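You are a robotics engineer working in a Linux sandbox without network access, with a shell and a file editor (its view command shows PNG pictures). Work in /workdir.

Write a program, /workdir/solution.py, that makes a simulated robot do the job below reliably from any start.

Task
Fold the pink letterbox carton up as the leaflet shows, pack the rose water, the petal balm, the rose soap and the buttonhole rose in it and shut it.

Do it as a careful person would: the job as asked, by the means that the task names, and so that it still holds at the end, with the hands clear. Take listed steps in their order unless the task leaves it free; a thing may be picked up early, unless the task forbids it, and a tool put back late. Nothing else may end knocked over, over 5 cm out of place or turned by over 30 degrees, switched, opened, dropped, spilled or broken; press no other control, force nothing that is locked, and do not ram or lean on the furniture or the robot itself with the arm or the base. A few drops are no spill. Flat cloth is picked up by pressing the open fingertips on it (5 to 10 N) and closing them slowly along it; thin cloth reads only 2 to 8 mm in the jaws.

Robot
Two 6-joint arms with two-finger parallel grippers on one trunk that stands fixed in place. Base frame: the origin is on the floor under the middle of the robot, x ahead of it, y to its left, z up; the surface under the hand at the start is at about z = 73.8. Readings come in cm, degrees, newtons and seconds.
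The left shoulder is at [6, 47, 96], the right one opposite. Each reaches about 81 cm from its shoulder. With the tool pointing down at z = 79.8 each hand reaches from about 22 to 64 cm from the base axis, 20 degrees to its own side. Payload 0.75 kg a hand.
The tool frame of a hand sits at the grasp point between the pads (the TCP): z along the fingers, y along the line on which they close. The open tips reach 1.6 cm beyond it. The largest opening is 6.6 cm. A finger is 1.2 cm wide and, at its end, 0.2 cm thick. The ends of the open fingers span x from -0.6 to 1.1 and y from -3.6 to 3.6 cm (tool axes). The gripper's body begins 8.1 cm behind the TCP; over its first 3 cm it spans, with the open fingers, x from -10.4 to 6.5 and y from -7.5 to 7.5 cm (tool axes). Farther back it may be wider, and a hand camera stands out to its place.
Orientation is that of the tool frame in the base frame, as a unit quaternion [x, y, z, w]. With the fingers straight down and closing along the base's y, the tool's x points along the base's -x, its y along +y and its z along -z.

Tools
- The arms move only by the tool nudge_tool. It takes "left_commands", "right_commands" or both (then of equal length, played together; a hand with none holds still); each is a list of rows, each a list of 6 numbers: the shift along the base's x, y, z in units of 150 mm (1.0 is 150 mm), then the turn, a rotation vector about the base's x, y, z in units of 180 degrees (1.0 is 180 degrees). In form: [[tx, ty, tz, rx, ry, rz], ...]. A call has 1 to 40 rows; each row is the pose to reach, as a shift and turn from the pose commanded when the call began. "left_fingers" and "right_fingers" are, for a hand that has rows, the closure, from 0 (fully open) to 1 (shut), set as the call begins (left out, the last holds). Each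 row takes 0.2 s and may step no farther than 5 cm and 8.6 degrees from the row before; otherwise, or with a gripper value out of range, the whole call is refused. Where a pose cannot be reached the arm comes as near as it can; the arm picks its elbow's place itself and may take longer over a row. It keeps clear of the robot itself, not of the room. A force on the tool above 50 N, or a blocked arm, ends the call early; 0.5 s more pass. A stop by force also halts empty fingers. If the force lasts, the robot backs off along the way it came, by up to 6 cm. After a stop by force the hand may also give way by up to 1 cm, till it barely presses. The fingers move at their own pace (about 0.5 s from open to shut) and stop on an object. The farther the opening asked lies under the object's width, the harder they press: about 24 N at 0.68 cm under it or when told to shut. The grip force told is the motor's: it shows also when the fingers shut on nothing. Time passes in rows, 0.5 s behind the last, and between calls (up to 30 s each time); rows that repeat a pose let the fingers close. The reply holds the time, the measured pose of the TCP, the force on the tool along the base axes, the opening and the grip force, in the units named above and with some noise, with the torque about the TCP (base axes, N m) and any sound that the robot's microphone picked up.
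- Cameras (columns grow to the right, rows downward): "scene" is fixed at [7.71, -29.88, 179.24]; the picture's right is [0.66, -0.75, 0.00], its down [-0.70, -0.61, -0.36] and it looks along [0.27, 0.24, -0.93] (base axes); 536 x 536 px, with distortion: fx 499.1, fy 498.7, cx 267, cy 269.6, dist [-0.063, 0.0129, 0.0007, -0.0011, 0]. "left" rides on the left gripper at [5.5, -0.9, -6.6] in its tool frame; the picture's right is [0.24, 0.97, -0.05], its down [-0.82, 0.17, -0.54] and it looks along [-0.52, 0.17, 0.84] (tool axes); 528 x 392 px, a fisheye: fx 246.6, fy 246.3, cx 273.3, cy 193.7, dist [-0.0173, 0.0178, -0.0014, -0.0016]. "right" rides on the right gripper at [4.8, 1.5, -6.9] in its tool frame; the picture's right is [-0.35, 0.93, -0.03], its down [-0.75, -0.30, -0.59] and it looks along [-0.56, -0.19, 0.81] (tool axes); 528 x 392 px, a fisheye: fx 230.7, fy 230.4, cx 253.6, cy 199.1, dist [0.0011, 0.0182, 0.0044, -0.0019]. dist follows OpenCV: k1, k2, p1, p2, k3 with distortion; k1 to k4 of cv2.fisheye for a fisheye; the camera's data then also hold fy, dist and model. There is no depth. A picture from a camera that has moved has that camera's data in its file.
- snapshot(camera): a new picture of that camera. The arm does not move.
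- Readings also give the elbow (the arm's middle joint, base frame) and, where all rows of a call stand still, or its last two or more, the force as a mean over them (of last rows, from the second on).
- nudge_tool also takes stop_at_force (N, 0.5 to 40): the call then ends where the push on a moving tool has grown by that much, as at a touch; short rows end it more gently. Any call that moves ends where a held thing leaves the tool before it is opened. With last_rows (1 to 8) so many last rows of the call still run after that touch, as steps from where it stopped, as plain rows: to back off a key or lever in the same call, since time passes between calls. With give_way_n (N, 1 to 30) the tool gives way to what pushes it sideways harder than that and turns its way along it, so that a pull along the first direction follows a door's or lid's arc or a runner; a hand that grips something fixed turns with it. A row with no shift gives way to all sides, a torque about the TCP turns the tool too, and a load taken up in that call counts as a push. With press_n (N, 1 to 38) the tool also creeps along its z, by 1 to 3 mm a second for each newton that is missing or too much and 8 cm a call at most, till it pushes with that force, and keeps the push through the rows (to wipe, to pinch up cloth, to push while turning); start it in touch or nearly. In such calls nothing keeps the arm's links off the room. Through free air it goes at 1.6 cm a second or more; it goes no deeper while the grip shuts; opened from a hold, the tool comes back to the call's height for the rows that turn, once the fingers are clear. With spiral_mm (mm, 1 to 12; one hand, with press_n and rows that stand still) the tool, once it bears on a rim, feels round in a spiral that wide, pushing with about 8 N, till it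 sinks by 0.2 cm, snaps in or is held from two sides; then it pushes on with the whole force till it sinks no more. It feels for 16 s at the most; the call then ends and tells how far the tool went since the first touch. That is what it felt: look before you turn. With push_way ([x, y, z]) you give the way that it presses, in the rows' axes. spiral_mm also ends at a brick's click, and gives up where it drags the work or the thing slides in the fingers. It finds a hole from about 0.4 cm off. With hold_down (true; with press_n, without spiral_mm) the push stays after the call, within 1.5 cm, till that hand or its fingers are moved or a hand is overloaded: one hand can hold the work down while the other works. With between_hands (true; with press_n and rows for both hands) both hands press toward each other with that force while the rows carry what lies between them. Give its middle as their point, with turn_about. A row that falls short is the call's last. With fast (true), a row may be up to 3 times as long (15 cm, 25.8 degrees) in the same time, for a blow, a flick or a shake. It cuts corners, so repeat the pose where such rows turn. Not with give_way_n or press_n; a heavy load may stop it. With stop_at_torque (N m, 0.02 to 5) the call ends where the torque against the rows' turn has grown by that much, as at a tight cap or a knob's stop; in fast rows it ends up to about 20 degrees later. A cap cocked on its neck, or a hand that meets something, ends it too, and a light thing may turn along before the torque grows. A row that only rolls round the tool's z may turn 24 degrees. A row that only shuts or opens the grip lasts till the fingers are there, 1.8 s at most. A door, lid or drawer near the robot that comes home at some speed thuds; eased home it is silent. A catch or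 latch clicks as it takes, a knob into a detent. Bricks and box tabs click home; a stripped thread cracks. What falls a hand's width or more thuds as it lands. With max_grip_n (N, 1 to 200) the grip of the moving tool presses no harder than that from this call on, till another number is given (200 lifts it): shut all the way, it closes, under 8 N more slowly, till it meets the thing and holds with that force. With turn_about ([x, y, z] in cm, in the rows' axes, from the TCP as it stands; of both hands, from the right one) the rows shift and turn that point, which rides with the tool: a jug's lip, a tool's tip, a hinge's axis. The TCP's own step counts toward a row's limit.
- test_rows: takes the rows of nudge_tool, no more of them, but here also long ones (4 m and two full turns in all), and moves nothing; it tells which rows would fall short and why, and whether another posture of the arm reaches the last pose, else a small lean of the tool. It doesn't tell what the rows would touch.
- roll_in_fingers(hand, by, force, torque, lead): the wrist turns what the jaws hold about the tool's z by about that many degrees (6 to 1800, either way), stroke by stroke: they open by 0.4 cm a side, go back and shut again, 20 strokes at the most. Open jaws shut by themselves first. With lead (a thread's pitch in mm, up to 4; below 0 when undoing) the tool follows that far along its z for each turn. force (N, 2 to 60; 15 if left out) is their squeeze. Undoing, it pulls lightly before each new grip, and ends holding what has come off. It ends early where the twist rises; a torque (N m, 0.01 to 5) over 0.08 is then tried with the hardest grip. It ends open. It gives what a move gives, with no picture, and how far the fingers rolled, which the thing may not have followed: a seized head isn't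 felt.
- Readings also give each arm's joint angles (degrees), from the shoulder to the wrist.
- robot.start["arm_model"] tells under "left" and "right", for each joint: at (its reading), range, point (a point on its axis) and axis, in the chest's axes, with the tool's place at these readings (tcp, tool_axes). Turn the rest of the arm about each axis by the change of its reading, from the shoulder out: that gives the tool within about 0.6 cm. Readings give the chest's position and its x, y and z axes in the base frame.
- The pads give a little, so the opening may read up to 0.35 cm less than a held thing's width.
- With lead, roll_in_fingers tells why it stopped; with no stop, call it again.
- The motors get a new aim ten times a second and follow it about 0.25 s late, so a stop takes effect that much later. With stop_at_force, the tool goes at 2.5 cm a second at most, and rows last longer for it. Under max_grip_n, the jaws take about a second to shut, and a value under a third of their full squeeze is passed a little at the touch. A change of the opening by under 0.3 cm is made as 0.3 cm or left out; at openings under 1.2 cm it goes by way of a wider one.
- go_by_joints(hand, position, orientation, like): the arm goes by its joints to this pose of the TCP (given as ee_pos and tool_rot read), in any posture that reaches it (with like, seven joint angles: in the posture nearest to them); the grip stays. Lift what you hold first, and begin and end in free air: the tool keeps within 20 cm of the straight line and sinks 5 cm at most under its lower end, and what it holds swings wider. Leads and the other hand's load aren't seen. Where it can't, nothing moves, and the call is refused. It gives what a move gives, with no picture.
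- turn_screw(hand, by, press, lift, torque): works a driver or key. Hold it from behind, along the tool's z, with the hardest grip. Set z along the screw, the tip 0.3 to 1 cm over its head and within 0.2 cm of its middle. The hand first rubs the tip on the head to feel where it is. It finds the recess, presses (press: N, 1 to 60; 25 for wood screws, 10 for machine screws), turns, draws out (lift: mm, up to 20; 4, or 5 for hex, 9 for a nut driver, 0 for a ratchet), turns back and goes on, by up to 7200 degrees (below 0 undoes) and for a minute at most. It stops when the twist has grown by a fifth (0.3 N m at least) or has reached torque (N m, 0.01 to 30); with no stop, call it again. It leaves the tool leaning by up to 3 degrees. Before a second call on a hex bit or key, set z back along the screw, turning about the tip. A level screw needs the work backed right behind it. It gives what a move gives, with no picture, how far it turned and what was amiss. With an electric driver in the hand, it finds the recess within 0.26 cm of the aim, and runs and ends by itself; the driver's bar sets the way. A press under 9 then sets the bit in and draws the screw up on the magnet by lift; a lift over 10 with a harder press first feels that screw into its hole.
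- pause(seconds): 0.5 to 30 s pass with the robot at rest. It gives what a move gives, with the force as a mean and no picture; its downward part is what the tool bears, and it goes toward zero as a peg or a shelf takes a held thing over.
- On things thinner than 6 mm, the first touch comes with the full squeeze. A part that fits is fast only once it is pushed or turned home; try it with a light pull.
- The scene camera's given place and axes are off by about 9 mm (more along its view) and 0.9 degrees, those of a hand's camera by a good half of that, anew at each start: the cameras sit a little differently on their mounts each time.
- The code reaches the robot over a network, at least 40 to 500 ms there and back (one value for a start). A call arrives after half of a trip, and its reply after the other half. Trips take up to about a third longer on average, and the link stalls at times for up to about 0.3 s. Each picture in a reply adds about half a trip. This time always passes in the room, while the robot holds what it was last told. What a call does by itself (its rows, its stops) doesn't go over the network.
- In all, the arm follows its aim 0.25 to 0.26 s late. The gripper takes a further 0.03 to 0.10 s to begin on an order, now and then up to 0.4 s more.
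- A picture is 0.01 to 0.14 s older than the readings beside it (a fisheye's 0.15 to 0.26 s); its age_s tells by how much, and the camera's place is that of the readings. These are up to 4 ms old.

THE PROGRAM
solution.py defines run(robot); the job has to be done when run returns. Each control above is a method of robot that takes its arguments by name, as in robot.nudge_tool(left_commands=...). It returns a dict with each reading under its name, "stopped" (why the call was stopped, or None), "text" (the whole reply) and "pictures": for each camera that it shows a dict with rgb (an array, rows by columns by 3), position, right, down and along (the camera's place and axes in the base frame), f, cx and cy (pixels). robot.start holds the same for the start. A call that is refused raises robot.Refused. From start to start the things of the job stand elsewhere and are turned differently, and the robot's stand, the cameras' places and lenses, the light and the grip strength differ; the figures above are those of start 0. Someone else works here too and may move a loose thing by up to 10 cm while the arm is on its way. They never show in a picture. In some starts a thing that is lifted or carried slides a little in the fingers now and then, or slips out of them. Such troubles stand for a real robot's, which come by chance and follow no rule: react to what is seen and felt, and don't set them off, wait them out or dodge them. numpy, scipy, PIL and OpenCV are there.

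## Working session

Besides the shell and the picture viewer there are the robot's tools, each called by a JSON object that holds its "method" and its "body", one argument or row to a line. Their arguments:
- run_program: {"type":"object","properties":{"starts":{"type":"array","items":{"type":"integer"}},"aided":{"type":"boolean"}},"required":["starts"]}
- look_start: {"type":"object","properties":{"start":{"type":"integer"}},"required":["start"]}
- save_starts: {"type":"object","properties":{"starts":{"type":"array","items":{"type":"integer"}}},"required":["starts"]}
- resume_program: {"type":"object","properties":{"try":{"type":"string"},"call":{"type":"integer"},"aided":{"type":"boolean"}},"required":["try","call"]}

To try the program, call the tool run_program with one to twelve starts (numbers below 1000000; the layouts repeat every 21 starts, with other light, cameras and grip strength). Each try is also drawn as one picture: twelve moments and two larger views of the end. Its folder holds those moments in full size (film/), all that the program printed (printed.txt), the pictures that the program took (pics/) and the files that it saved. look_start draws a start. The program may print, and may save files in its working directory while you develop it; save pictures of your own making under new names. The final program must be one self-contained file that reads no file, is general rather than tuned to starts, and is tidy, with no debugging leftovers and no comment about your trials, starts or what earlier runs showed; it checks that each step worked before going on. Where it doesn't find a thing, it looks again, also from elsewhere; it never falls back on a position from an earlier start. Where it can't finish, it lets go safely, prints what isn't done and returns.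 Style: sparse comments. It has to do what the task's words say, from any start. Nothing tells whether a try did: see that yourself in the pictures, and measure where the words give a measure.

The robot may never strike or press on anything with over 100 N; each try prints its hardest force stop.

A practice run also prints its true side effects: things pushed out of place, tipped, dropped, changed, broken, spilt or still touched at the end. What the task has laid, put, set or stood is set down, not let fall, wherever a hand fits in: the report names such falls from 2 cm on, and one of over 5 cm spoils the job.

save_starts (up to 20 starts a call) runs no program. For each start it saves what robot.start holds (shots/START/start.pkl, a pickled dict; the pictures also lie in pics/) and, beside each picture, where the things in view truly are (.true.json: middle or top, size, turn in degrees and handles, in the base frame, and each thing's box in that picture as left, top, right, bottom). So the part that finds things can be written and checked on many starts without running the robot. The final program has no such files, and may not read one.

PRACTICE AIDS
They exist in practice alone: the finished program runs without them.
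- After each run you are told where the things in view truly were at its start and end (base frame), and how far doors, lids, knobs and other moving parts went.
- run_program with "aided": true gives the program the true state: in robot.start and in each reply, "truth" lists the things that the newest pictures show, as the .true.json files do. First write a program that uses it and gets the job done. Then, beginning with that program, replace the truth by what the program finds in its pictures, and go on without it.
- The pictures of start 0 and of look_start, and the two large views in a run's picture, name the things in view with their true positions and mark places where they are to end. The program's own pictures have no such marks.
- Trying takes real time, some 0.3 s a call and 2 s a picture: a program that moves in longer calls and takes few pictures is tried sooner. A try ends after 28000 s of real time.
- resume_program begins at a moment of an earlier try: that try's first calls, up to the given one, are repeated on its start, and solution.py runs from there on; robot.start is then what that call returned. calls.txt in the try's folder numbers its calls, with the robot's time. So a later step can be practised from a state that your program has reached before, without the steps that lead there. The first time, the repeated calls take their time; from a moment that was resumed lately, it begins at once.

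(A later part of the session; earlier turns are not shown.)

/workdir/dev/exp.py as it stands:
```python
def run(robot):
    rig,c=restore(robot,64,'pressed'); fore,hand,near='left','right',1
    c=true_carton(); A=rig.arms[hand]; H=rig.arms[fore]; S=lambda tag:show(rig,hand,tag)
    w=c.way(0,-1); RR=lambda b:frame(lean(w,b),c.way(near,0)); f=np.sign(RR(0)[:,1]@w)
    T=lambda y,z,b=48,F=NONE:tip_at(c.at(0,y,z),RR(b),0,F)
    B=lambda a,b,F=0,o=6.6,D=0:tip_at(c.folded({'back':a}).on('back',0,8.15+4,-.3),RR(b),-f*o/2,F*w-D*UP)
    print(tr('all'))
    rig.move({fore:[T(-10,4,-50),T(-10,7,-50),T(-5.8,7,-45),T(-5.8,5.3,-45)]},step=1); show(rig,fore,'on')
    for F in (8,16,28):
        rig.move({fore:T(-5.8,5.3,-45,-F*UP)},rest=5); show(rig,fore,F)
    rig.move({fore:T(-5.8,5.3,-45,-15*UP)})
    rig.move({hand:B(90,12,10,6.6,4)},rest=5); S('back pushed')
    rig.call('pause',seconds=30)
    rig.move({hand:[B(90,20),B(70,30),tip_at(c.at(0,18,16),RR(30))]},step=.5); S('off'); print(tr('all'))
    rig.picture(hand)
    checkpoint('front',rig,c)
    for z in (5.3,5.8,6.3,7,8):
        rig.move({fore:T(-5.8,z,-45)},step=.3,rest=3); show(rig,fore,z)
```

View /workdir/v/p.png

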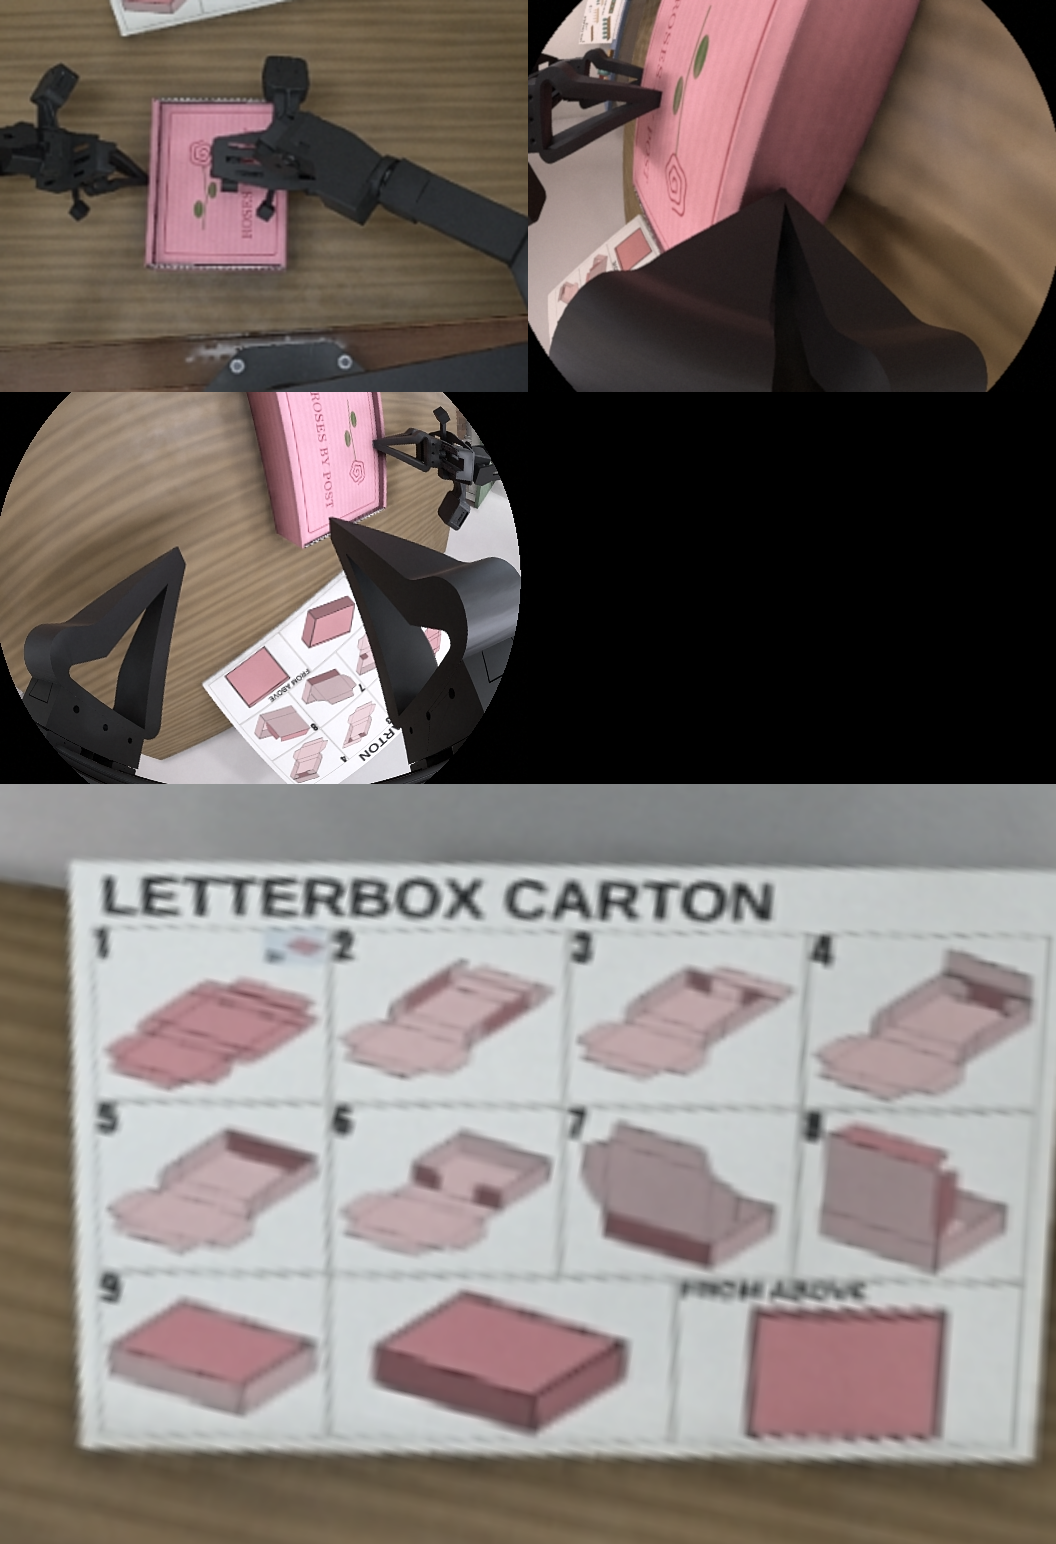

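```bash
cd /workdir && ls && cat build.sh dry.sh && wc -l src/*.py dev/*.py && cat dev/steps.py
```

```text
__pycache__
build.sh
dev
dry.sh
pics
runs
shots
solution.py
src
start0
v
#!/bin/bash
cd /workdir; cat src/*.py dev/devtail.py dev/steps.py dev/exp.py > solution.py; python3 -m py_compile solution.py
#!/bin/bash
cd /workdir; ./build.sh; mkdir -p /tmp/dry; cd /tmp/dry; python3 -c "
exec(open('/workdir/solution.py').read()); run(Dummy())" | grep -E "LIMIT|CHECK"
  163 src/a_geometry.py
   92 src/b_carton.py
   68 src/c_blank.py
  162 src/d_arms.py
   80 src/e_calibrate.py
   61 src/g_grips.py
   27 dev/base0.py
   75 dev/base1.py
  103 dev/devtail.py
   18 dev/exp.py
   38 dev/exp_side.py
   53 dev/fit1.py
   25 dev/kincal.py
   15 dev/lib.py
   50 dev/model1.py
  189 dev/steps.py
   34 dev/util.py
 1253 total
NONE=np.zeros(3)
def show(rig,hand,tag):
    A=rig.arms[hand]; c=true_carton()
    print(f'  {tag} o{A.opening} e{((A.pose[0]-A.aim[0])@c.R).round(1)} F{(vec(*DEV["last"][hand+"_ft_force"])@c.R).round(0)}',tr())
def hold(rig,hand,p,R,f=20):
    rig.move({hand:rig.arms[hand].route(tip_at(p+2.5*UP,R),p[2]+9)},fingers={hand:0})
    rig.move({hand:[tip_at(p+0.7*UP,R),tip_at(p+0.6*UP,R,0,-0.5*f*UP)]},step=0.7)
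    felt=DEV['last'][hand+'_ft_force'][2]
    rig.move({hand:tip_at(p+0.6*UP,R,0,-(1.5*f-felt)*UP)}); show(rig,hand,f'hold {felt}')
OTHER={'left':'right','right':'left'}
def work(rig,hand,path,**kw):
    H=rig.arms[OTHER[hand]]
    return rig.move({hand:path,H.hand:[(*H.aim,H.force[2]*UP-(p[2] if len(p)>2 else NONE)*[1,1,0]) for p in path]},**kw)
def jaws(normal,toward):
    z=unit(toward-normal*(toward@normal))
    return np.column_stack([np.cross(normal,z),normal,z])
def pry(rig,hand,e,w,xdir,P=2,arc=((1.04,.09,10),(1.85,.29,16),(2.63,.61,23),(3.18,.91,28))):
    A=rig.arms[hand]
    t=np.cross(UP,unit((e-shoulder(hand))*[1,1,0])); t*=np.sign(t@w)
    RR=lambda b:frame(lean(w,b),xdir); f=np.sign(RR(0)[:,1]@w)
    T=lambda p,F=0*UP,b=10:tip_at(p,RR(b),-2.97*f,F)
    rig.move({hand:A.route(T(e-.6*w+2*UP),e[2]+9)},fingers={hand:0.1},max_grip_n=200)
    work(rig,hand,[T(e-.6*w),T(e-.6*w,-4*UP),T(e-.6*w,-4*UP+3*w),T(e,-4*UP+3*w),T(e,-3*UP+max(4,P)*w+2*t)],step=0.4)
    rig.move({hand:[T(e,-UP+P*w+2*t)]*2+[T(e+h*UP+w*d,P*w+2*t,b) for h,d,b in arc]},step=arc[-1][0]/17,rest=8,fingers={hand:1},max_grip_n=P+1.5); show(rig,hand,'lift')
    return T,f
def side(rig,hand,s):
    c=true_carton(); A=rig.arms[hand]; sg='+' if s>0 else '-'; ear,wall='front ear'+sg,'side'+sg
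    S=lambda tag:show(rig,hand,tag)
    w=c.way(0,1); e=c.at(13.2*s,-13.8,0)
    T,f=pry(rig,hand,e,w,c.way(1,0))
    def G(a,b=72,l=3.6,x=13.8,F=0):
        m=c.folded({wall:a,ear:b}); p=m.on(ear,x*s,-7.8-l)
        return tip_at(p,jaws(f*m.poses[ear][1][:,2],rot(w,-s*a*0.7)@lean(w,18)),0,F*unit(np.cross(-s*w,p-c.at(10.15*s,0,0))))
    work(rig,hand,[T(e-w+3*UP,b=28),T(e-w+UP,b=28),T(e+w+1.2*UP,b=28),G(0)],step=1,fingers={hand:0.1},max_grip_n=200)
    work(rig,hand,[G(0)]*5+[G(k,F=5) for k in (3,10,20,30)],fingers={hand:1},step=0.6,max_grip_n=14); S('30')
    work(rig,hand,[G(k,F=4) for k in (40,50,60,65)],step=0.6,rest=8); S('raised')
    work(rig,hand,[G(45)],step=1)
    p,R=A.aim
    work(rig,hand,[A.aim]*2+[(p-4*R[:,2],R)],fingers={hand:0.75},max_grip_n=200); S('off')
    c=true_carton()
    R=jaws(f*c.way(s,0),lean(w,18))
    def P(a,y=-6.2,r=4.5,F=0*UP,out=0,up=0,R=R): return tip_at(c.folded({wall:a}).on(wall,(10.15+r)*s,y,-.14)+c.way(s*out,0,up),R,2.64*f,F)
    rig.move({hand:A.route(P(12,out=1.5),84)},fingers={hand:0.2},step=1.5); S('ready'); print(A.q)
    work(rig,hand,[P(a,F=c.way(-3*s,0),r=r) for a,r in ((15,4.5),(35,4.3),(50,4),(70,3.5),(86,3))],step=1); S(86)
    def W(t): return P(88,r=3,F=c.way(-3*s,0),out=0.6*sin(min(t,90)),R=jaws(f*rot(UP,s*t)@c.way(s,0),lean(w,18-t/8)))
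    work(rig,hand,[W(t) for t in (30,60,90,112)],step=1,rest=3); S('fork')
    work(rig,hand,[W(t) for t in (90,60,30)]+[P(90,F=c.way(-3*s,0))],step=1); S('back')
    work(rig,hand,[P(110,F=c.way(-4*s,0,-2))],step=0.6); S(110)
    for a,F in ((125,6),(144,14)):
        work(rig,hand,[P(a,F=c.way(-5*s,0,-F))],step=0.6); S(a)
    rig.call('pause',seconds=5)
    work(rig,hand,[P(a) for a in (120,100,80,60)],step=1); S('off')
def gap(cm): return 1-cm/6.6
def ear_in(rig,hand,which,s):
    c=true_carton(); A=rig.arms[hand]; S=lambda tag:show(rig,hand,tag)
    sg='+' if s>0 else '-'; ear,wall=which+' ear'+sg,'side'+sg
    k=-1 if which=='front' else 1
    def E(b):
        t=np.clip(b*0.75,-10,100); R=frame(lean(c.way(0,-k),8+max(b,0)/11),c.way(-s*sin(t),k*cos(t)))
        return tip_at(c.folded({wall:88,ear:b}).on(ear,11.2*s,k*(7.8+4.3),-0.25),R,1.5*k*s)
    rig.move({hand:A.route(E(-32),c.origin[2]+9)},fingers={hand:gap(3)})
    rig.move({hand:[E(b) for b in (0,25,50,70,90)]},step=1)
    rig.move({hand:[E(b) for b in (110,130,142 if k<0 else 160)]},step=1,rest=20); S('140')
    rig.move({hand:[E(b) for b in (120,95,72)]+[(E(72)[0]+7*UP,E(72)[1])]},step=1.5); S('off')
def front(rig,hand):
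    c=true_carton(); A=rig.arms[hand]; S=lambda tag:show(rig,hand,tag)
    w=c.way(0,1); e=c.at(0,-19.3,0)
    T,f=pry(rig,hand,e,w,c.way(1,0),6,((1,.05,10),(2,.3,10),(2.9,.7,10),(3.5,1.2,10),(3.9,2,14)))
    def G(a,t=0,l=2.2+1.6):
        m=c.folded({'front':a,'top':t*0.5,'inner':t*0.5}); R=m.poses['inner'][1]
        return m.on('inner',0,-14.2-l),jaws(f*R[:,2],R[:,1])
    work(rig,hand,[T(e-w+3*UP,b=30),T(e-w+.7*UP,b=35)],step=1,fingers={hand:0.1},max_grip_n=200); S('rest')
    if sum(true_angles()[k] for k in ('front','top','inner'))<6: raise Failed('flat')
    work(rig,hand,[T(e+.8*w+.8*UP,b=35),G(5,50)],step=0.7); S('under')
    work(rig,hand,[G(5,50)]*5,fingers={hand:1},max_grip_n=20); S('pinch')
    work(rig,hand,[G(30,40),G(50,40),G(70,35),G(85,25)],step=0.6,rest=5); S('up')
    work(rig,hand,[G(55,25)],step=1)
    p,R=A.aim
    work(rig,hand,[A.aim]*2+[(p-4.5*R[:,2],R)],fingers={hand:0.6},max_grip_n=200); S('off')
def roll(rig,hand):
    c=true_carton(); A=rig.arms[hand]; S=lambda tag:show(rig,hand,tag)
    w=c.way(0,1); RR=lambda b:frame(lean(w,b),c.way(1,0)); f=np.sign(RR(0)[:,1]@w)
    def I(a,t,b=20,o=5.6,d=3.9,F=0): return tip_at(c.folded({'front':a,'top':t/2,'inner':t/2}).on('inner',0,-14.2-d,-0.2),RR(b),f*o/2,-F*UP)
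    rig.move({hand:A.route(I(35,15),c.origin[2]+12)},fingers={hand:gap(5.6)})
    rig.move({hand:[I(60,30),I(80,50),I(85,70),I(87,90,F=3),I(88,120,12,F=5)]},step=.8); S(120)
    rig.move({hand:[I(88,140,6,4.2,4.3,7)]},step=.5,fingers={hand:gap(4.2)}); S(140)
    rig.move({hand:[I(89,155,2,3,4.5,7)]},step=.5,fingers={hand:gap(3)}); S(155)
    rig.move({hand:[tip_at(c.at(0,-7.8,.9),RR(0))]},step=.5,rest=5,fingers={hand:1}); S('shut')
    rig.move({hand:[tip_at(c.at(0,-7.8,.9),RR(0),0,-20*UP)]},step=.5,rest=5,max_grip_n=10); S('press')
def lidstate():
    T=DEV['T']; c=true_carton(); loc=lambda k:c.local(vec(*T[k]['pivot'])+DEV['ref'][0]*[1,1,0])[1:] if T[k]['n']==DEV['n'] else None
    print('    hinge',loc('lid'),'end',loc('lid flap'))
def lift_lid(rig,hand):
    c=true_carton(); A=rig.arms[hand]; S=lambda tag:show(rig,hand,tag)
    x=-4; w=c.way(0,-1); e=c.at(x,33.2,0)
    T,f=pry(rig,hand,e,w,c.way(1,0),3,[(h,h*h/38,b) for h,b in ((1,10),(2,10),(4,10),(6,10),(8,10),(10,14),(12,22),(14,28))])
    p,R=A.aim
    work(rig,hand,[A.aim[:2]]*3+[(p-4*R[:,2]-6*w,R),T(e-w+UP,b=35)],step=1,fingers={hand:0.1},max_grip_n=200); S('rest')
    def G(a,l,t=0,F=NONE):
        m=c.folded({'back':a,'lid':l-a,'flap':t}); R=m.poses['flap'][1]
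        return m.on('flap',x if l<40 and a==0 else 6,28.7+1+1.6),jaws(f*R[:,2],-R[:,1]),F
    work(rig,hand,[T(e+1.5*w+UP,b=40),G(0,20,25),G(0,35,10),G(0,50)],step=1); S('under')
    work(rig,hand,[G(0,50)]*5+[G(0,70),G(0,88)],step=1,fingers={hand:1}); S('pinch')
    work(rig,hand,[G(a,88,0,6*cos(a)*UP) for a in (10,30,50)],step=.6); S('50')
    work(rig,hand,[G(70,100,-10,5*UP),G(86,108,-18,8*UP)],step=.6,rest=10); S('86')
    work(rig,hand,[G(60,90),G(48,70),G(45,60)],step=1.5); S('down')
    p,R=A.aim
    work(rig,hand,[A.aim[:2]]*2+[(p-5*R[:,2],R)],step=1,fingers={hand:0}); S('off')

def look(rig,*cams):
    for cam in cams:
        v=rig.picture(cam)
        v=rig.arms[cam].true_view(v) if cam in HANDS else v
        if cam=='scene': v.p,v.R=rig.scene.p,rig.scene.R
    return true_carton()
def drag(rig,hand,goal):
    c=true_carton(); A=rig.arms[hand]; p,R=A.aim
    rig.move({hand:(p,R,3*UP)})
    p=p+1.5*UP
    rig.move({hand:[A.aim]*2+[(p+UP,R),(p,R)]},fingers={hand:gap(2.5)},max_grip_n=200,step=1)
    c=true_carton(); p,R,_=tip_at(c.at(0,-7.8,2.4),frame(-UP,c.way(1,0)))
    rig.move({hand:[(p,R)]*3},fingers={hand:1})
    p=goal.at(*c.local(p)); R=goal.R@c.R.T@R
    rig.move({hand:[(p+.15*UP,R),(p,R,-12*UP)]},step=.4); show(rig,hand,'dragged')

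def wing(rig,hand,s,near=1):
    A=rig.arms[hand]; S=lambda tag:show(rig,hand,tag)
    c=look(rig,'scene'); t,R=c.poses['lid']
    def W(b,r=3.1,back=0):
        out=vec(s*cos(b),0,sin(b)); tilt=6+b/10
        return tip_at(t+R@(vec(9.7*s,25.1+back,0)+r*out),R@frame(-cos(tilt)*Y-sin(tilt)*out,s*near*out))
    rig.move({hand:A.route(W(0,3.6,8),0)+[W(0,3.6,5),W(0)]},fingers={hand:0},step=2); S('at')
    rig.move({hand:[W(0)]*4+[W(b) for b in range(25,126,25)]},fingers={hand:1},step=1,rest=10); S('125')
    rig.move({hand:[W(100),W(75)]},step=1)
    rig.move({hand:[W(75),W(70,3.6,8)]},fingers={hand:gap(2)}); S('off')
def flatten(rig,hand,name,near=1,enter=True):
    c=true_carton().folded({'back':0,'lid':0}); A=rig.arms[hand]; S=lambda tag:show(rig,hand,tag)
    s=1 if name[-1]=='+' else -1
    o,u,cam=(c.at(0,28.7,HALF),c.way(0,1),c.way(near,0)) if name=='flap' else (c.at(9.7*s,22.5,HALF),c.way(s,0),c.way(0,1))
    def F(a,h,P=0,up=0):
        R=frame(lean(u,np.degrees(np.arcsin((h-.6)/6))),cam)
        return tip_at(o+a*u+(h+up)*UP,R,3*np.sign(R[:,1]@u),-P*UP)
    arc=lambda b,P=0:F(3.2*cos(b),3.2*sin(b)+.2,P)
    if enter: rig.move({hand:A.route(F(3.3,3,0,7),0)+[F(3.3,3)]},fingers={hand:gap(6)},step=1.5); S('in')
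    rig.move({hand:[arc(b) for b in (70,90,110,130,150)[0 if enter else 2:]]+[arc(173,10)]},fingers={hand:gap(6)},step=.7,rest=20); S('flat')
    rig.move({hand:[arc(140),arc(110),arc(85),F(1,3,0,9)]},step=1.5); S('off')
def flap(rig,hand,near=1):
    c=look(rig,'scene'); A=rig.arms[hand]; S=lambda tag:show(rig,hand,tag)
    a0,l0=c.angles['back'],c.angles['back']+c.angles['lid']
    def G(a,l,t,d=2.7):
        m=c.folded({'back':a,'lid':l-a,'flap':t})
        return tip_at(m.on('flap',0,28.7+d),frame(-m.poses['flap'][1][:,1],c.way(near,0)))
    rig.move({hand:A.route(G(a0,l0,0,8),0)+[G(a0,l0,0)]},fingers={hand:0},step=2); S('at')
    rig.move({hand:[A.aim]*4+[G(18,38,18),G(3,15,45),G(0,3,75),G(0,1,115)]},fingers={hand:1},step=1); S('115')
    flatten(rig,hand,'flap',near,False)

def shut(rig,fore,hand,near=1):
    c=look(rig,'scene'); A=rig.arms[hand]; H=rig.arms[fore]; S=lambda tag:show(rig,hand,tag)
    w=c.way(0,-1); RR=lambda b:frame(lean(w,b),c.way(near,0)); f=np.sign(RR(0)[:,1]@w)
    T=lambda y,z,b=48,F=NONE:tip_at(c.at(0,y,z),RR(b),0,F)
    rig.move({fore:[(*H.aim,3*UP)]+H.route(T(-7.8,7,0),c.origin[2]+9)+[T(-7.8,3,0)]},fingers={fore:gap(3)},step=1.5)
    rig.move({fore:[H.aim]*3},fingers={fore:1}); show(rig,fore,'pinch')
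    c=true_carton()
    L=lambda l,r:T(13.45+r*cos(l),.4+r*sin(l))
    rig.move({hand:A.route(T(31,2,40),c.origin[2]+12)+[T(30.5,.5,40),L(0,14.3)]},fingers={hand:1},step=1.5); S('under')
    rig.move({hand:[L(20,14),L(45,13),L(70,10),L(82,6),T(15.3,2),T(14.6,.25,45),T(13,.25,45)]},step=1); S('lid up')
    B=lambda a,b,F=0,o=0,D=0:tip_at(c.folded({'back':a}).on('back',0,8.15+4.2,-.3),RR(b),-f*o/2,F*w-D*UP)
    work(rig,hand,[B(20,45,1),B(45,48,1),B(72,55,2),B(86,58,2)],step=.6,rest=10); S('wall 86')
    rig.move({hand:[B(60,55),B(40,55),T(17,6,65)]},step=1.2); S('back')
    rig.move({fore:[H.aim]*2+[T(-7.8,7,0),T(-11,8,-30),T(-10.5,4,-50)]},fingers={fore:gap(2.5)},step=1.5)
    c=look(rig,'scene')
    rig.move({fore:[H.aim,T(-8.6,4,-50)]},fingers={fore:1},step=1); show(rig,fore,'stop')
    checkpoint('stop',rig,c)
    shut2(rig,fore,hand,near)
def shut2(rig,fore,hand,near=1):
    c=true_carton(); A=rig.arms[hand]; H=rig.arms[fore]; S=lambda tag:show(rig,hand,tag)
    w=c.way(0,-1); RR=lambda b:frame(lean(w,b),c.way(near,0)); f=np.sign(RR(0)[:,1]@w)
    T=lambda y,z,b=48,F=NONE:tip_at(c.at(0,y,z),RR(b),0,F)
    B=lambda a,b,F=0,o=6.6,D=0:tip_at(c.folded({'back':a}).on('back',0,8.15+4,-.3),RR(b),-f*o/2,F*w-D*UP)
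    rig.move({hand:[T(16.5,6.8,74)]*2+[B(48,74)]},fingers={hand:0},step=1); S('48')
    work(rig,hand,[B(70,72,1),B(82,62,1)],step=.6); S('82')
    for b in (45,35,27,20):
        work(rig,hand,[B(83,b,1)],step=.5); S(b)
    work(rig,hand,[B(90,13,2)],step=.5); S(13)
    work(rig,hand,[B(90,12,2,6.6,8)],step=.5,rest=5); S('pressed')
    rig.picture('scene'); rig.picture(fore)
    checkpoint('pressed',rig,c)
    work(rig,hand,[B(90,16),B(70,30),tip_at(c.at(0,18,16),RR(30))],step=1); S('off')
    rig.call('pause',seconds=3); rig.picture('scene'); S('end')
```

```bash
cd /workdir && cat src/a_geometry.py src/b_carton.py src/d_arms.py
```

```text
"""Folds the letterbox carton, packs the four gifts in it and shuts it."""
import re

import cv2
import numpy as np
from scipy.optimize import least_squares
from scipy.spatial.transform import Rotation

HANDS = ('left', 'right')
SIDE = {'left': 1, 'right': -1}
REACH = 59.2


class Failed(Exception):
    pass


# ---------------------------------------------------------------- geometry

def vec(*values):
    return np.array(values, float)


X, Y, UP = np.eye(3)


def unit(v):
    v = np.asarray(v, float)
    return v / np.linalg.norm(v)


def sin(deg):
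    return np.sin(np.radians(deg))


def cos(deg):
    return np.cos(np.radians(deg))


def wrap(deg):
    return (deg + 180) % 360 - 180


def heading(v):
    return np.degrees(np.arctan2(v[1], v[0]))


def rot(axis, deg):
    x, y, z = axis
    K = np.array([[0, -z, y], [z, 0, -x], [-y, x, 0]]) / np.sqrt(x * x + y * y + z * z)
    return np.eye(3) + sin(deg) * K + (1 - cos(deg)) * K @ K


def turn(rotvec):
    return Rotation.from_rotvec(rotvec, degrees=True).as_matrix()


def turn_of(R):
    return Rotation.from_matrix(R).as_rotvec(degrees=True)


def frame(z, x):
    z = unit(z)
    x = unit(x - z * (x @ z))
    return np.column_stack([x, np.cross(z, x), z])


def lean(way, deg):
    """Direction that points down, tipped by deg toward a level way."""
    return unit([way[0], way[1], 0]) * sin(deg) - UP * cos(deg)


def between(a, b, t):
    return a[0] + (b[0] - a[0]) * t, turn(turn_of(b[1] @ a[1].T) * t) @ a[1]


DOWN = frame(-UP, -X)


def shoulder(hand):
    return vec(6, 47 * SIDE[hand], 96)


def stretch(hand, p, R):
    return np.linalg.norm(p - 19.97 * R[:, 2] - shoulder(hand))


def joints(hand, p, R):
    w = p - 19.97 * R[:, 2] - shoulder(hand)
    a, b, d = 30.585, 30.0, np.clip(np.linalg.norm(w), 1, 60.58)
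    crank = np.arctan2(5.955, 30)
    waist = heading(w)
    lift = np.degrees(np.arctan2(np.hypot(w[0], w[1]), w[2]) - np.arccos((a * a + d * d - b * b) / (2 * a * d)) - crank)
    bend = np.degrees(np.pi - np.arccos((a * a + b * b - d * d) / (2 * a * b)) + crank)
    M = (rot(UP, waist) @ rot(Y, lift + bend)).T @ R
    return vec(waist, lift, bend, heading(M[:, 2]), np.degrees(np.arccos(np.clip(M[2, 2], -1, 1))), heading([-M[2, 0], M[2, 1]]))


def arm_chain(hand, q):
    """Elbow, wrist, TCP and tool axes at the joint angles q."""
    upper = rot(UP, q[0]) @ rot(Y, q[1])
    fore = upper @ rot(Y, q[2])
    R = fore @ rot(UP, q[3]) @ rot(Y, q[4]) @ rot(UP, q[5])
    elbow = shoulder(hand) + upper @ vec(5.955, 0, 30)
    wrist = elbow + 30 * fore[:, 2]
    return elbow, wrist, wrist + 19.97 * R[:, 2], R


# ---------------------------------------------------------------- cameras

class View:
    """A picture together with its camera."""

    def __init__(self, picture):
        self.rgb = np.asarray(picture['rgb'], np.float32)
        self.p = vec(*picture['position'])
        self.R = Rotation.from_matrix(np.column_stack([picture[k] for k in ('right', 'down', 'along')])).as_matrix()
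        self.f = vec(picture['f'], picture.get('fy', picture['f']))
        self.c = vec(picture['cx'], picture['cy'])
        self.fisheye = picture.get('model') == 'fisheye'
        self.dist = np.r_[picture.get('dist', []), np.zeros(5)]

    def moved(self, shift, rotvec, about):
        other = View.__new__(View)
        other.__dict__.update(self.__dict__)
        R = turn(rotvec)
        other.p, other.R = R @ (self.p - about) + about + shift, R @ self.R
        return other

    def _lens(self, c):
        d = self.dist
        if self.fisheye:
            r = np.hypot(c[..., 0], c[..., 1]) + 1e-9
            t = np.minimum(np.arctan2(r, c[..., 2]), 1.6)
            return c[..., :2] * (t * (1 + t ** 2 * (d[0] + t ** 2 * (d[1] + t ** 2 * (d[2] + t ** 2 * d[3])))) / r)[..., None]
        depth = np.maximum(c[..., 2], 1e-3)
        a, b = c[..., 0] / depth, c[..., 1] / depth
        r2 = np.minimum(a * a + b * b, 2.0)
        k = 1 + r2 * (d[0] + r2 * (d[1] + r2 * d[4]))
        return np.stack([a * k + 2 * d[2] * a * b + d[3] * (r2 + 2 * a * a), b * k + d[2] * (r2 + 2 * b * b) + 2 * d[3] * a * b], -1)

    def project(self, points):
        return self._lens((points - self.p) @ self.R) * self.f + self.c

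    def rays(self, pixels):
        goal = (np.asarray(pixels, float) - self.c) / self.f
        m = goal.copy()
        for _ in range(8):
            r = np.linalg.norm(m, axis=-1, keepdims=True) + 1e-9
            c = np.concatenate([m * np.sin(r) / r, np.cos(r)] if self.fisheye else [m, np.ones_like(r)], -1)
            m = m + goal - self._lens(c)
        return (c / np.linalg.norm(c, axis=-1, keepdims=True)) @ self.R.T

    def on_level(self, pixels, z):
        d = self.rays(pixels)
        return self.p + d * ((z - self.p[2]) / np.minimum(d[..., 2:], -1e-3))


def sample(image, pixels, outside=0, nearest=False):
    uv = np.asarray(pixels, np.float32)
    return cv2.remap(image, uv[..., 0], uv[..., 1], cv2.INTER_NEAREST if nearest else cv2.INTER_LINEAR, borderValue=outside)


# ---------------------------------------------------------------- the carton
# Carton frame: origin under the middle of its bottom, +Y toward the lid, Z up. '+' and '-' name the two X sides.

HALF = 0.14


def blank_panels():
    """name: (parent, point on its crease, crease axis, outline), as the blank lies flat."""
    def both(half):
        return half + [(-x, y) for x, y in half[::-1]]

    panels = {
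        'bottom': (None, (0, 0), (1, 0), both([(10.15, -8.15), (10.15, 8.15)])),
        'front': ('bottom', (0, -8.15), (-1, 0), both([(10.2, -13.5), (10.2, -8.15)])),
        'top': ('front', (0, -13.5), (-1, 0), both([(9.9, -14.2), (9.9, -13.5)])),
        'inner': ('top', (0, -14.2), (-1, 0),
                  both([(3.9, -19.3), (4.1, -19.6), (7.1, -19.6), (7.3, -19.3), (9.55, -19.3), (9.9, -14.2)])),
        'back': ('bottom', (0, 8.15), (1, 0), both([(10.2, 8.15), (10.2, 13.45)])),
        'lid': ('back', (0, 13.45), (1, 0), both([(9.7, 13.45), (9.7, 28.7)])),
        'flap': ('lid', (0, 28.7), (1, 0), both([(9.2, 28.7), (8.0, 33.2)]))}
    paired = {
        'side': ('bottom', (10.15, 0), (0, -1), [(10.15, -7.8), (15.45, -7.8), (15.45, 7.8), (10.15, 7.8)]),
        'front ear': ('side', (0, -7.8), (-1, 0), [(10.5, -7.8), (10.5, -13.8), (14.25, -13.8), (15.15, -11.85), (15.15, -7.8)]),
        'back ear': ('side', (0, 7.8), (1, 0), [(15.3, 7.8), (15.3, 11.85), (14.3, 13.8), (10.5, 13.8), (10.5, 7.8)]),
        'wing': ('lid', (9.7, 0), (0, -1), [(9.7, 13.95), (11.0, 14.6), (12.6, 16.2), (14.2, 18.9), (14.2, 26.3), (9.7, 28.0)])}
    for s, sign in ((1, '+'), (-1, '-')):
        for name, (parent, at, axis, outline) in paired.items():
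            panels[name + sign] = (parent + sign * (parent == 'side'), (s * at[0], at[1]), (axis[0], s * axis[1]),
                                   [(s * x, y) for x, y in outline][::s])
    return panels


PANELS = blank_panels()
NAMES = list(PANELS)
OUTLINES = [np.array(panel[3], np.float32) for panel in PANELS.values()]


def edge_samples(step=0.5):
    """Points along the outlines and slots: panel number, place, outward normal, whether on a crease."""
    slots = [(0, np.array([(c - 1.8, -7.8), (c - 1.8, -7.35), (c + 1.8, -7.35), (c + 1.8, -7.8)])) for c in (5.6, -5.6)]
    rows = []
    for k, (panel, loop) in enumerate(list(enumerate(OUTLINES)) + slots):
        for a, b in zip(loop, np.roll(loop, -1, 0)):
            n = max(1, int(np.linalg.norm(b - a) / step))
            out = unit([b[1] - a[1], a[0] - b[0]])
            for t in (np.arange(n) + 0.5) / n:
                p = a + (b - a) * t
                beyond = tuple(map(float, p + 0.03 * out))
                crease = k < len(OUTLINES) and any(cv2.pointPolygonTest(o, beyond, False) > 0 for o in OUTLINES)
                rows.append([panel, *p, 0, *out, 0, crease])
    rows = np.array(rows)
    return rows[:, 0].astype(int), rows[:, 1:4], rows[:, 4:7], rows[:, 7] > 0


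EDGE_PANEL, EDGE_AT, EDGE_OUT, EDGE_CREASE = edge_samples()


class Carton:
    """Where the carton stands and how far each crease is folded."""

    def __init__(self, origin, yaw, angles=None):
        self.origin, self.yaw, self.R = vec(*origin), yaw, rot(UP, yaw)
        self.angles = {name: 0.0 for name in NAMES[1:]} | (angles or {})
        self.poses = {'bottom': (self.origin + HALF * UP, self.R)}
        for name in NAMES[1:]:
            parent, at, axis, _ = PANELS[name]
            (t, R), fold, o = self.poses[parent], rot((*axis, 0), self.angles[name]), vec(*at, 0)
            self.poses[name] = (t + R @ (o - fold @ o), R @ fold)

    def folded(self, angles):
        return Carton(self.origin, self.yaw, self.angles | angles)

    def at(self, x, y, z):
        return self.origin + self.R @ vec(x, y, z)

    def way(self, x, y, z=0):
        return self.R @ vec(x, y, z)

    def local(self, points):
        return (points - self.origin) @ self.R

    def on(self, name, x, y, z=0):
        t, R = self.poses[name]
        return t + R @ vec(x, y, z)

    def edges(self):
        """Edge samples in the base frame: place, outward normal and the panel's normal."""
        t = np.array([self.poses[n][0] for n in NAMES])[EDGE_PANEL]
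        R = np.array([self.poses[n][1] for n in NAMES])[EDGE_PANEL]
        return t + np.einsum('nij,nj->ni', R, EDGE_AT), np.einsum('nij,nj->ni', R, EDGE_OUT), R[:, :, 2]


# ---------------------------------------------------------------- the arms

STIFFNESS = vec(147, 265, 300, 75, 117, 40)
TIP = vec(0.27, 0, 1.6)


def tip_at(point, R, side=0.0, push=np.zeros(3)):
    """Waypoint that puts the fingertips' middle, or a point that far to its side, on a point."""
    return point - R @ (TIP + side * Y), R, push


class Arm:
    """One arm: its calibration and the state of the friction compensation. Poses are true poses of the TCP."""

    def __init__(self, hand, reply):
        self.hand = hand
        self.offsets, self.shift, self.mount = np.zeros(6), np.zeros(3), np.zeros(6)
        self.band = vec(0.16, 1.25, 0.45, 0.15, 0.25, 0.35)
        self.sag = vec(0, 1.45, 0.4, 0, 0, 0)
        self.force = np.zeros(3)
        self.going, self.bias = np.zeros(6), np.zeros(6)
        self.read(reply)
        self.sent = (self.raw[0], DOWN if np.linalg.norm(turn_of(self.raw[1] @ DOWN.T)) < 5 else self.raw[1])
        self.aim = self.pose

    def read(self, reply):
        self.raw = vec(*reply[self.hand + '_ee_pos']), Rotation.from_quat(reply[self.hand + '_tool_rot']).as_matrix()
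        self.q = joints(self.hand, *self.raw)
        self.opening = reply[self.hand + '_opening']

    @property
    def pose(self):
        _, _, p, R = arm_chain(self.hand, self.q + self.offsets)
        return p + self.shift, R

    def joints_for(self, pose):
        return joints(self.hand, pose[0] - self.shift, pose[1]) - self.offsets

    def give(self, q, force):
        """How far the joints yield when the fingertips push with a force."""
        at = arm_chain(self.hand, q)[2]
        levers = np.array([arm_chain(self.hand, q + 0.1 * e)[2] - at for e in np.eye(6)]) / np.radians(0.1) / 100
        return np.degrees(levers @ force / STIFFNESS)

    def command(self, pose, force):
        """The pose to send so that the soft, sticky joints go on to the given one and push there with the force."""
        q = self.joints_for(pose)
        self.going = np.clip(self.going + wrap(q - self.joints_for(self.aim)) / 0.12, -1, 1)
        self.aim, self.force = pose, force
        lead = self.band * self.going - self.sag + self.bias + (self.give(q, force) if force.any() else 0)
        return arm_chain(self.hand, q + lead)[2:]

    def route(self, goal, height):
        """Poses that rise to a height, cross over while the wrist turns within its range, and come down on the goal."""
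        self.bias = np.zeros(6)
        ends = [(np.r_[p[:2], max(p[2], height)], R) for p, R in (self.aim, goal[:2])]
        a, b = (self.joints_for(pose) for pose in ends)
        n = 1 + int(abs(b - a).max() / 30)
        turns = [arm_chain(self.hand, a + (b - a) * k / n + self.offsets)[3] for k in range(1, n)]
        return [ends[0]] + [(ends[0][0] + (ends[1][0] - ends[0][0]) * (k + 1) / n, R) for k, R in enumerate(turns)] + [ends[1], goal]

    def tip(self, side=0.0):
        p, R = self.pose
        return p + R @ (TIP + side * Y)

    def true_view(self, view):
        """The hand camera's picture with its calibrated place."""
        (p0, R0), (p, R) = self.raw, self.pose
        return view.moved(p + R @ self.mount[:3] - p0, turn_of(R @ turn(self.mount[3:]) @ R0.T), p0)


class Rig:
    """Moves the arms and takes pictures."""

    def __init__(self, robot):
        self.robot = robot
        self.arms = {hand: Arm(hand, robot.start) for hand in HANDS}
        self.heard = ''

    def call(self, name, **arguments):
        reply = getattr(self.robot, name)(**arguments)
        if 'left_ee_pos' in reply:
            for arm in self.arms.values():
                arm.read(reply)
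        return reply

    def go(self, hand, pose):
        """Go by the joints, which also makes the commanded pose known again."""
        arm = self.arms[hand]
        q = arm.joints_for(pose)
        p, R = arm_chain(hand, q)[2:]
        self.call('go_by_joints', hand=hand, position=p.tolist(), orientation=Rotation.from_matrix(R).as_quat().tolist())
        arm.sent, arm.aim, arm.bias, arm.going, arm.force = (p, R), pose, np.zeros(6), np.zeros(6), np.zeros(3)

    def picture(self, camera):
        return View(self.call('snapshot', camera=camera)['pictures'][camera])

    def move(self, paths, step=2.5, rest=0, fingers=None, **options):
        """Take the hands along their waypoints (place, axes and perhaps a push), together; tells why it was stopped, if it was."""
        paths = {hand: path if isinstance(path, list) else [path] for hand, path in paths.items()}
        wanted = {hand: [] for hand in paths}
        for k in range(max(map(len, paths.values())) + rest):
            legs = {hand: ((*self.arms[hand].aim, self.arms[hand].force), (*path[min(k, len(path) - 1)], np.zeros(3)))
                    for hand, path in paths.items()}
            n = max(1, *(int(np.ceil(max(np.linalg.norm(b[0] - a[0]) / step, np.linalg.norm(turn_of(b[1] @ a[1].T)) / 6,
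                                         np.linalg.norm(b[2] - a[2]) / 7))) for a, b in legs.values()))
            for hand, (a, b) in legs.items():
                wanted[hand] += [self.arms[hand].command(between(a, b, t), a[2] + (b[2] - a[2]) * t) for t in np.arange(1, n + 1) / n]
        for hand, closure in (fingers or {}).items():
            options[hand + '_fingers'] = float(closure)
        return self.send(wanted, **options)

    def send(self, wanted, **options):
        rows = {hand: [self.arms[hand].sent] for hand in wanted}
        for poses in zip(*wanted.values()):
            legs = {hand: (rows[hand][-1], within_reach(hand, pose)) for hand, pose in zip(wanted, poses)}
            n = max(1, *(int(np.ceil(max(np.linalg.norm(b[0] - a[0]) / 4.8, np.linalg.norm(turn_of(b[1] @ a[1].T)) / 8.2)))
                         for a, b in legs.values()))
            for hand, (a, b) in legs.items():
                rows[hand] += [between(a, b, (i + 1) / n) for i in range(n)]
        done, total = 0, len(rows[hand]) - 1
        while done < total:
            n = min(40, total - done)
            while any(np.linalg.norm(turn_of(R @ r[done][1].T)) > 100 for r in rows.values() for _, R in r[done:done + n + 1]):
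                n -= 1
            for hand, r in rows.items():
                p0, R0 = r[done]
                options[hand + '_commands'] = [np.r_[(p - p0) / 15, turn_of(R @ R0.T) / 180].tolist() for p, R in r[done + 1:done + n + 1]]
                self.arms[hand].sent = r[done + n]
            reply = self.call('nudge_tool', **options)
            short = re.search(r'\(row (\d+): (.*?); short by ([\d.]+) cm', ' '.join(str(v) for k, v in reply.items() if 'out of reach' in k))
            if reply['stopped'] or short:
                for hand, r in rows.items():
                    arm = self.arms[hand]
                    arm.sent, arm.aim, arm.bias, arm.going = arm.raw, arm.pose, np.zeros(6), np.zeros(6)
                    if not reply['stopped']:
                        a, b = r[done + int(short[1]) - 1], r[done + int(short[1])]
                        missing = float(short[3]) * any(k.startswith(hand + ' hand out') for k in reply)
                        arm.sent = between(b, a, min(1, missing / (np.linalg.norm(b[0] - a[0]) + 1e-6)))
                return reply['stopped'] or short[2]
            done += n
        return None

    def settle(self, *hands, within=0.2, tries=3, most=3.0):
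        """Correct the commands until the hands stand where they were aimed; tells whether they do."""
        for attempt in range(tries + 1):
            off = [self.arms[h] for h in hands if np.linalg.norm(self.arms[h].pose[0] - self.arms[h].aim[0]) > within]
            if not off or attempt == tries:
                return not off
            for arm in off:
                error = wrap(arm.joints_for((arm.aim[0], arm.pose[1]) if attempt else arm.aim) - arm.q)
                arm.going = np.where(abs(error) > 0.1, np.sign(error), arm.going)
                arm.bias = np.clip(arm.bias + 0.9 * error, -most, most)
            self.move({arm.hand: arm.aim for arm in off})


def within_reach(hand, pose):
    p, R = pose
    wrist = p - 19.97 * R[:, 2] - shoulder(hand)
    return p - wrist * max(0.0, 1 - REACH / np.linalg.norm(wrist)), R
```

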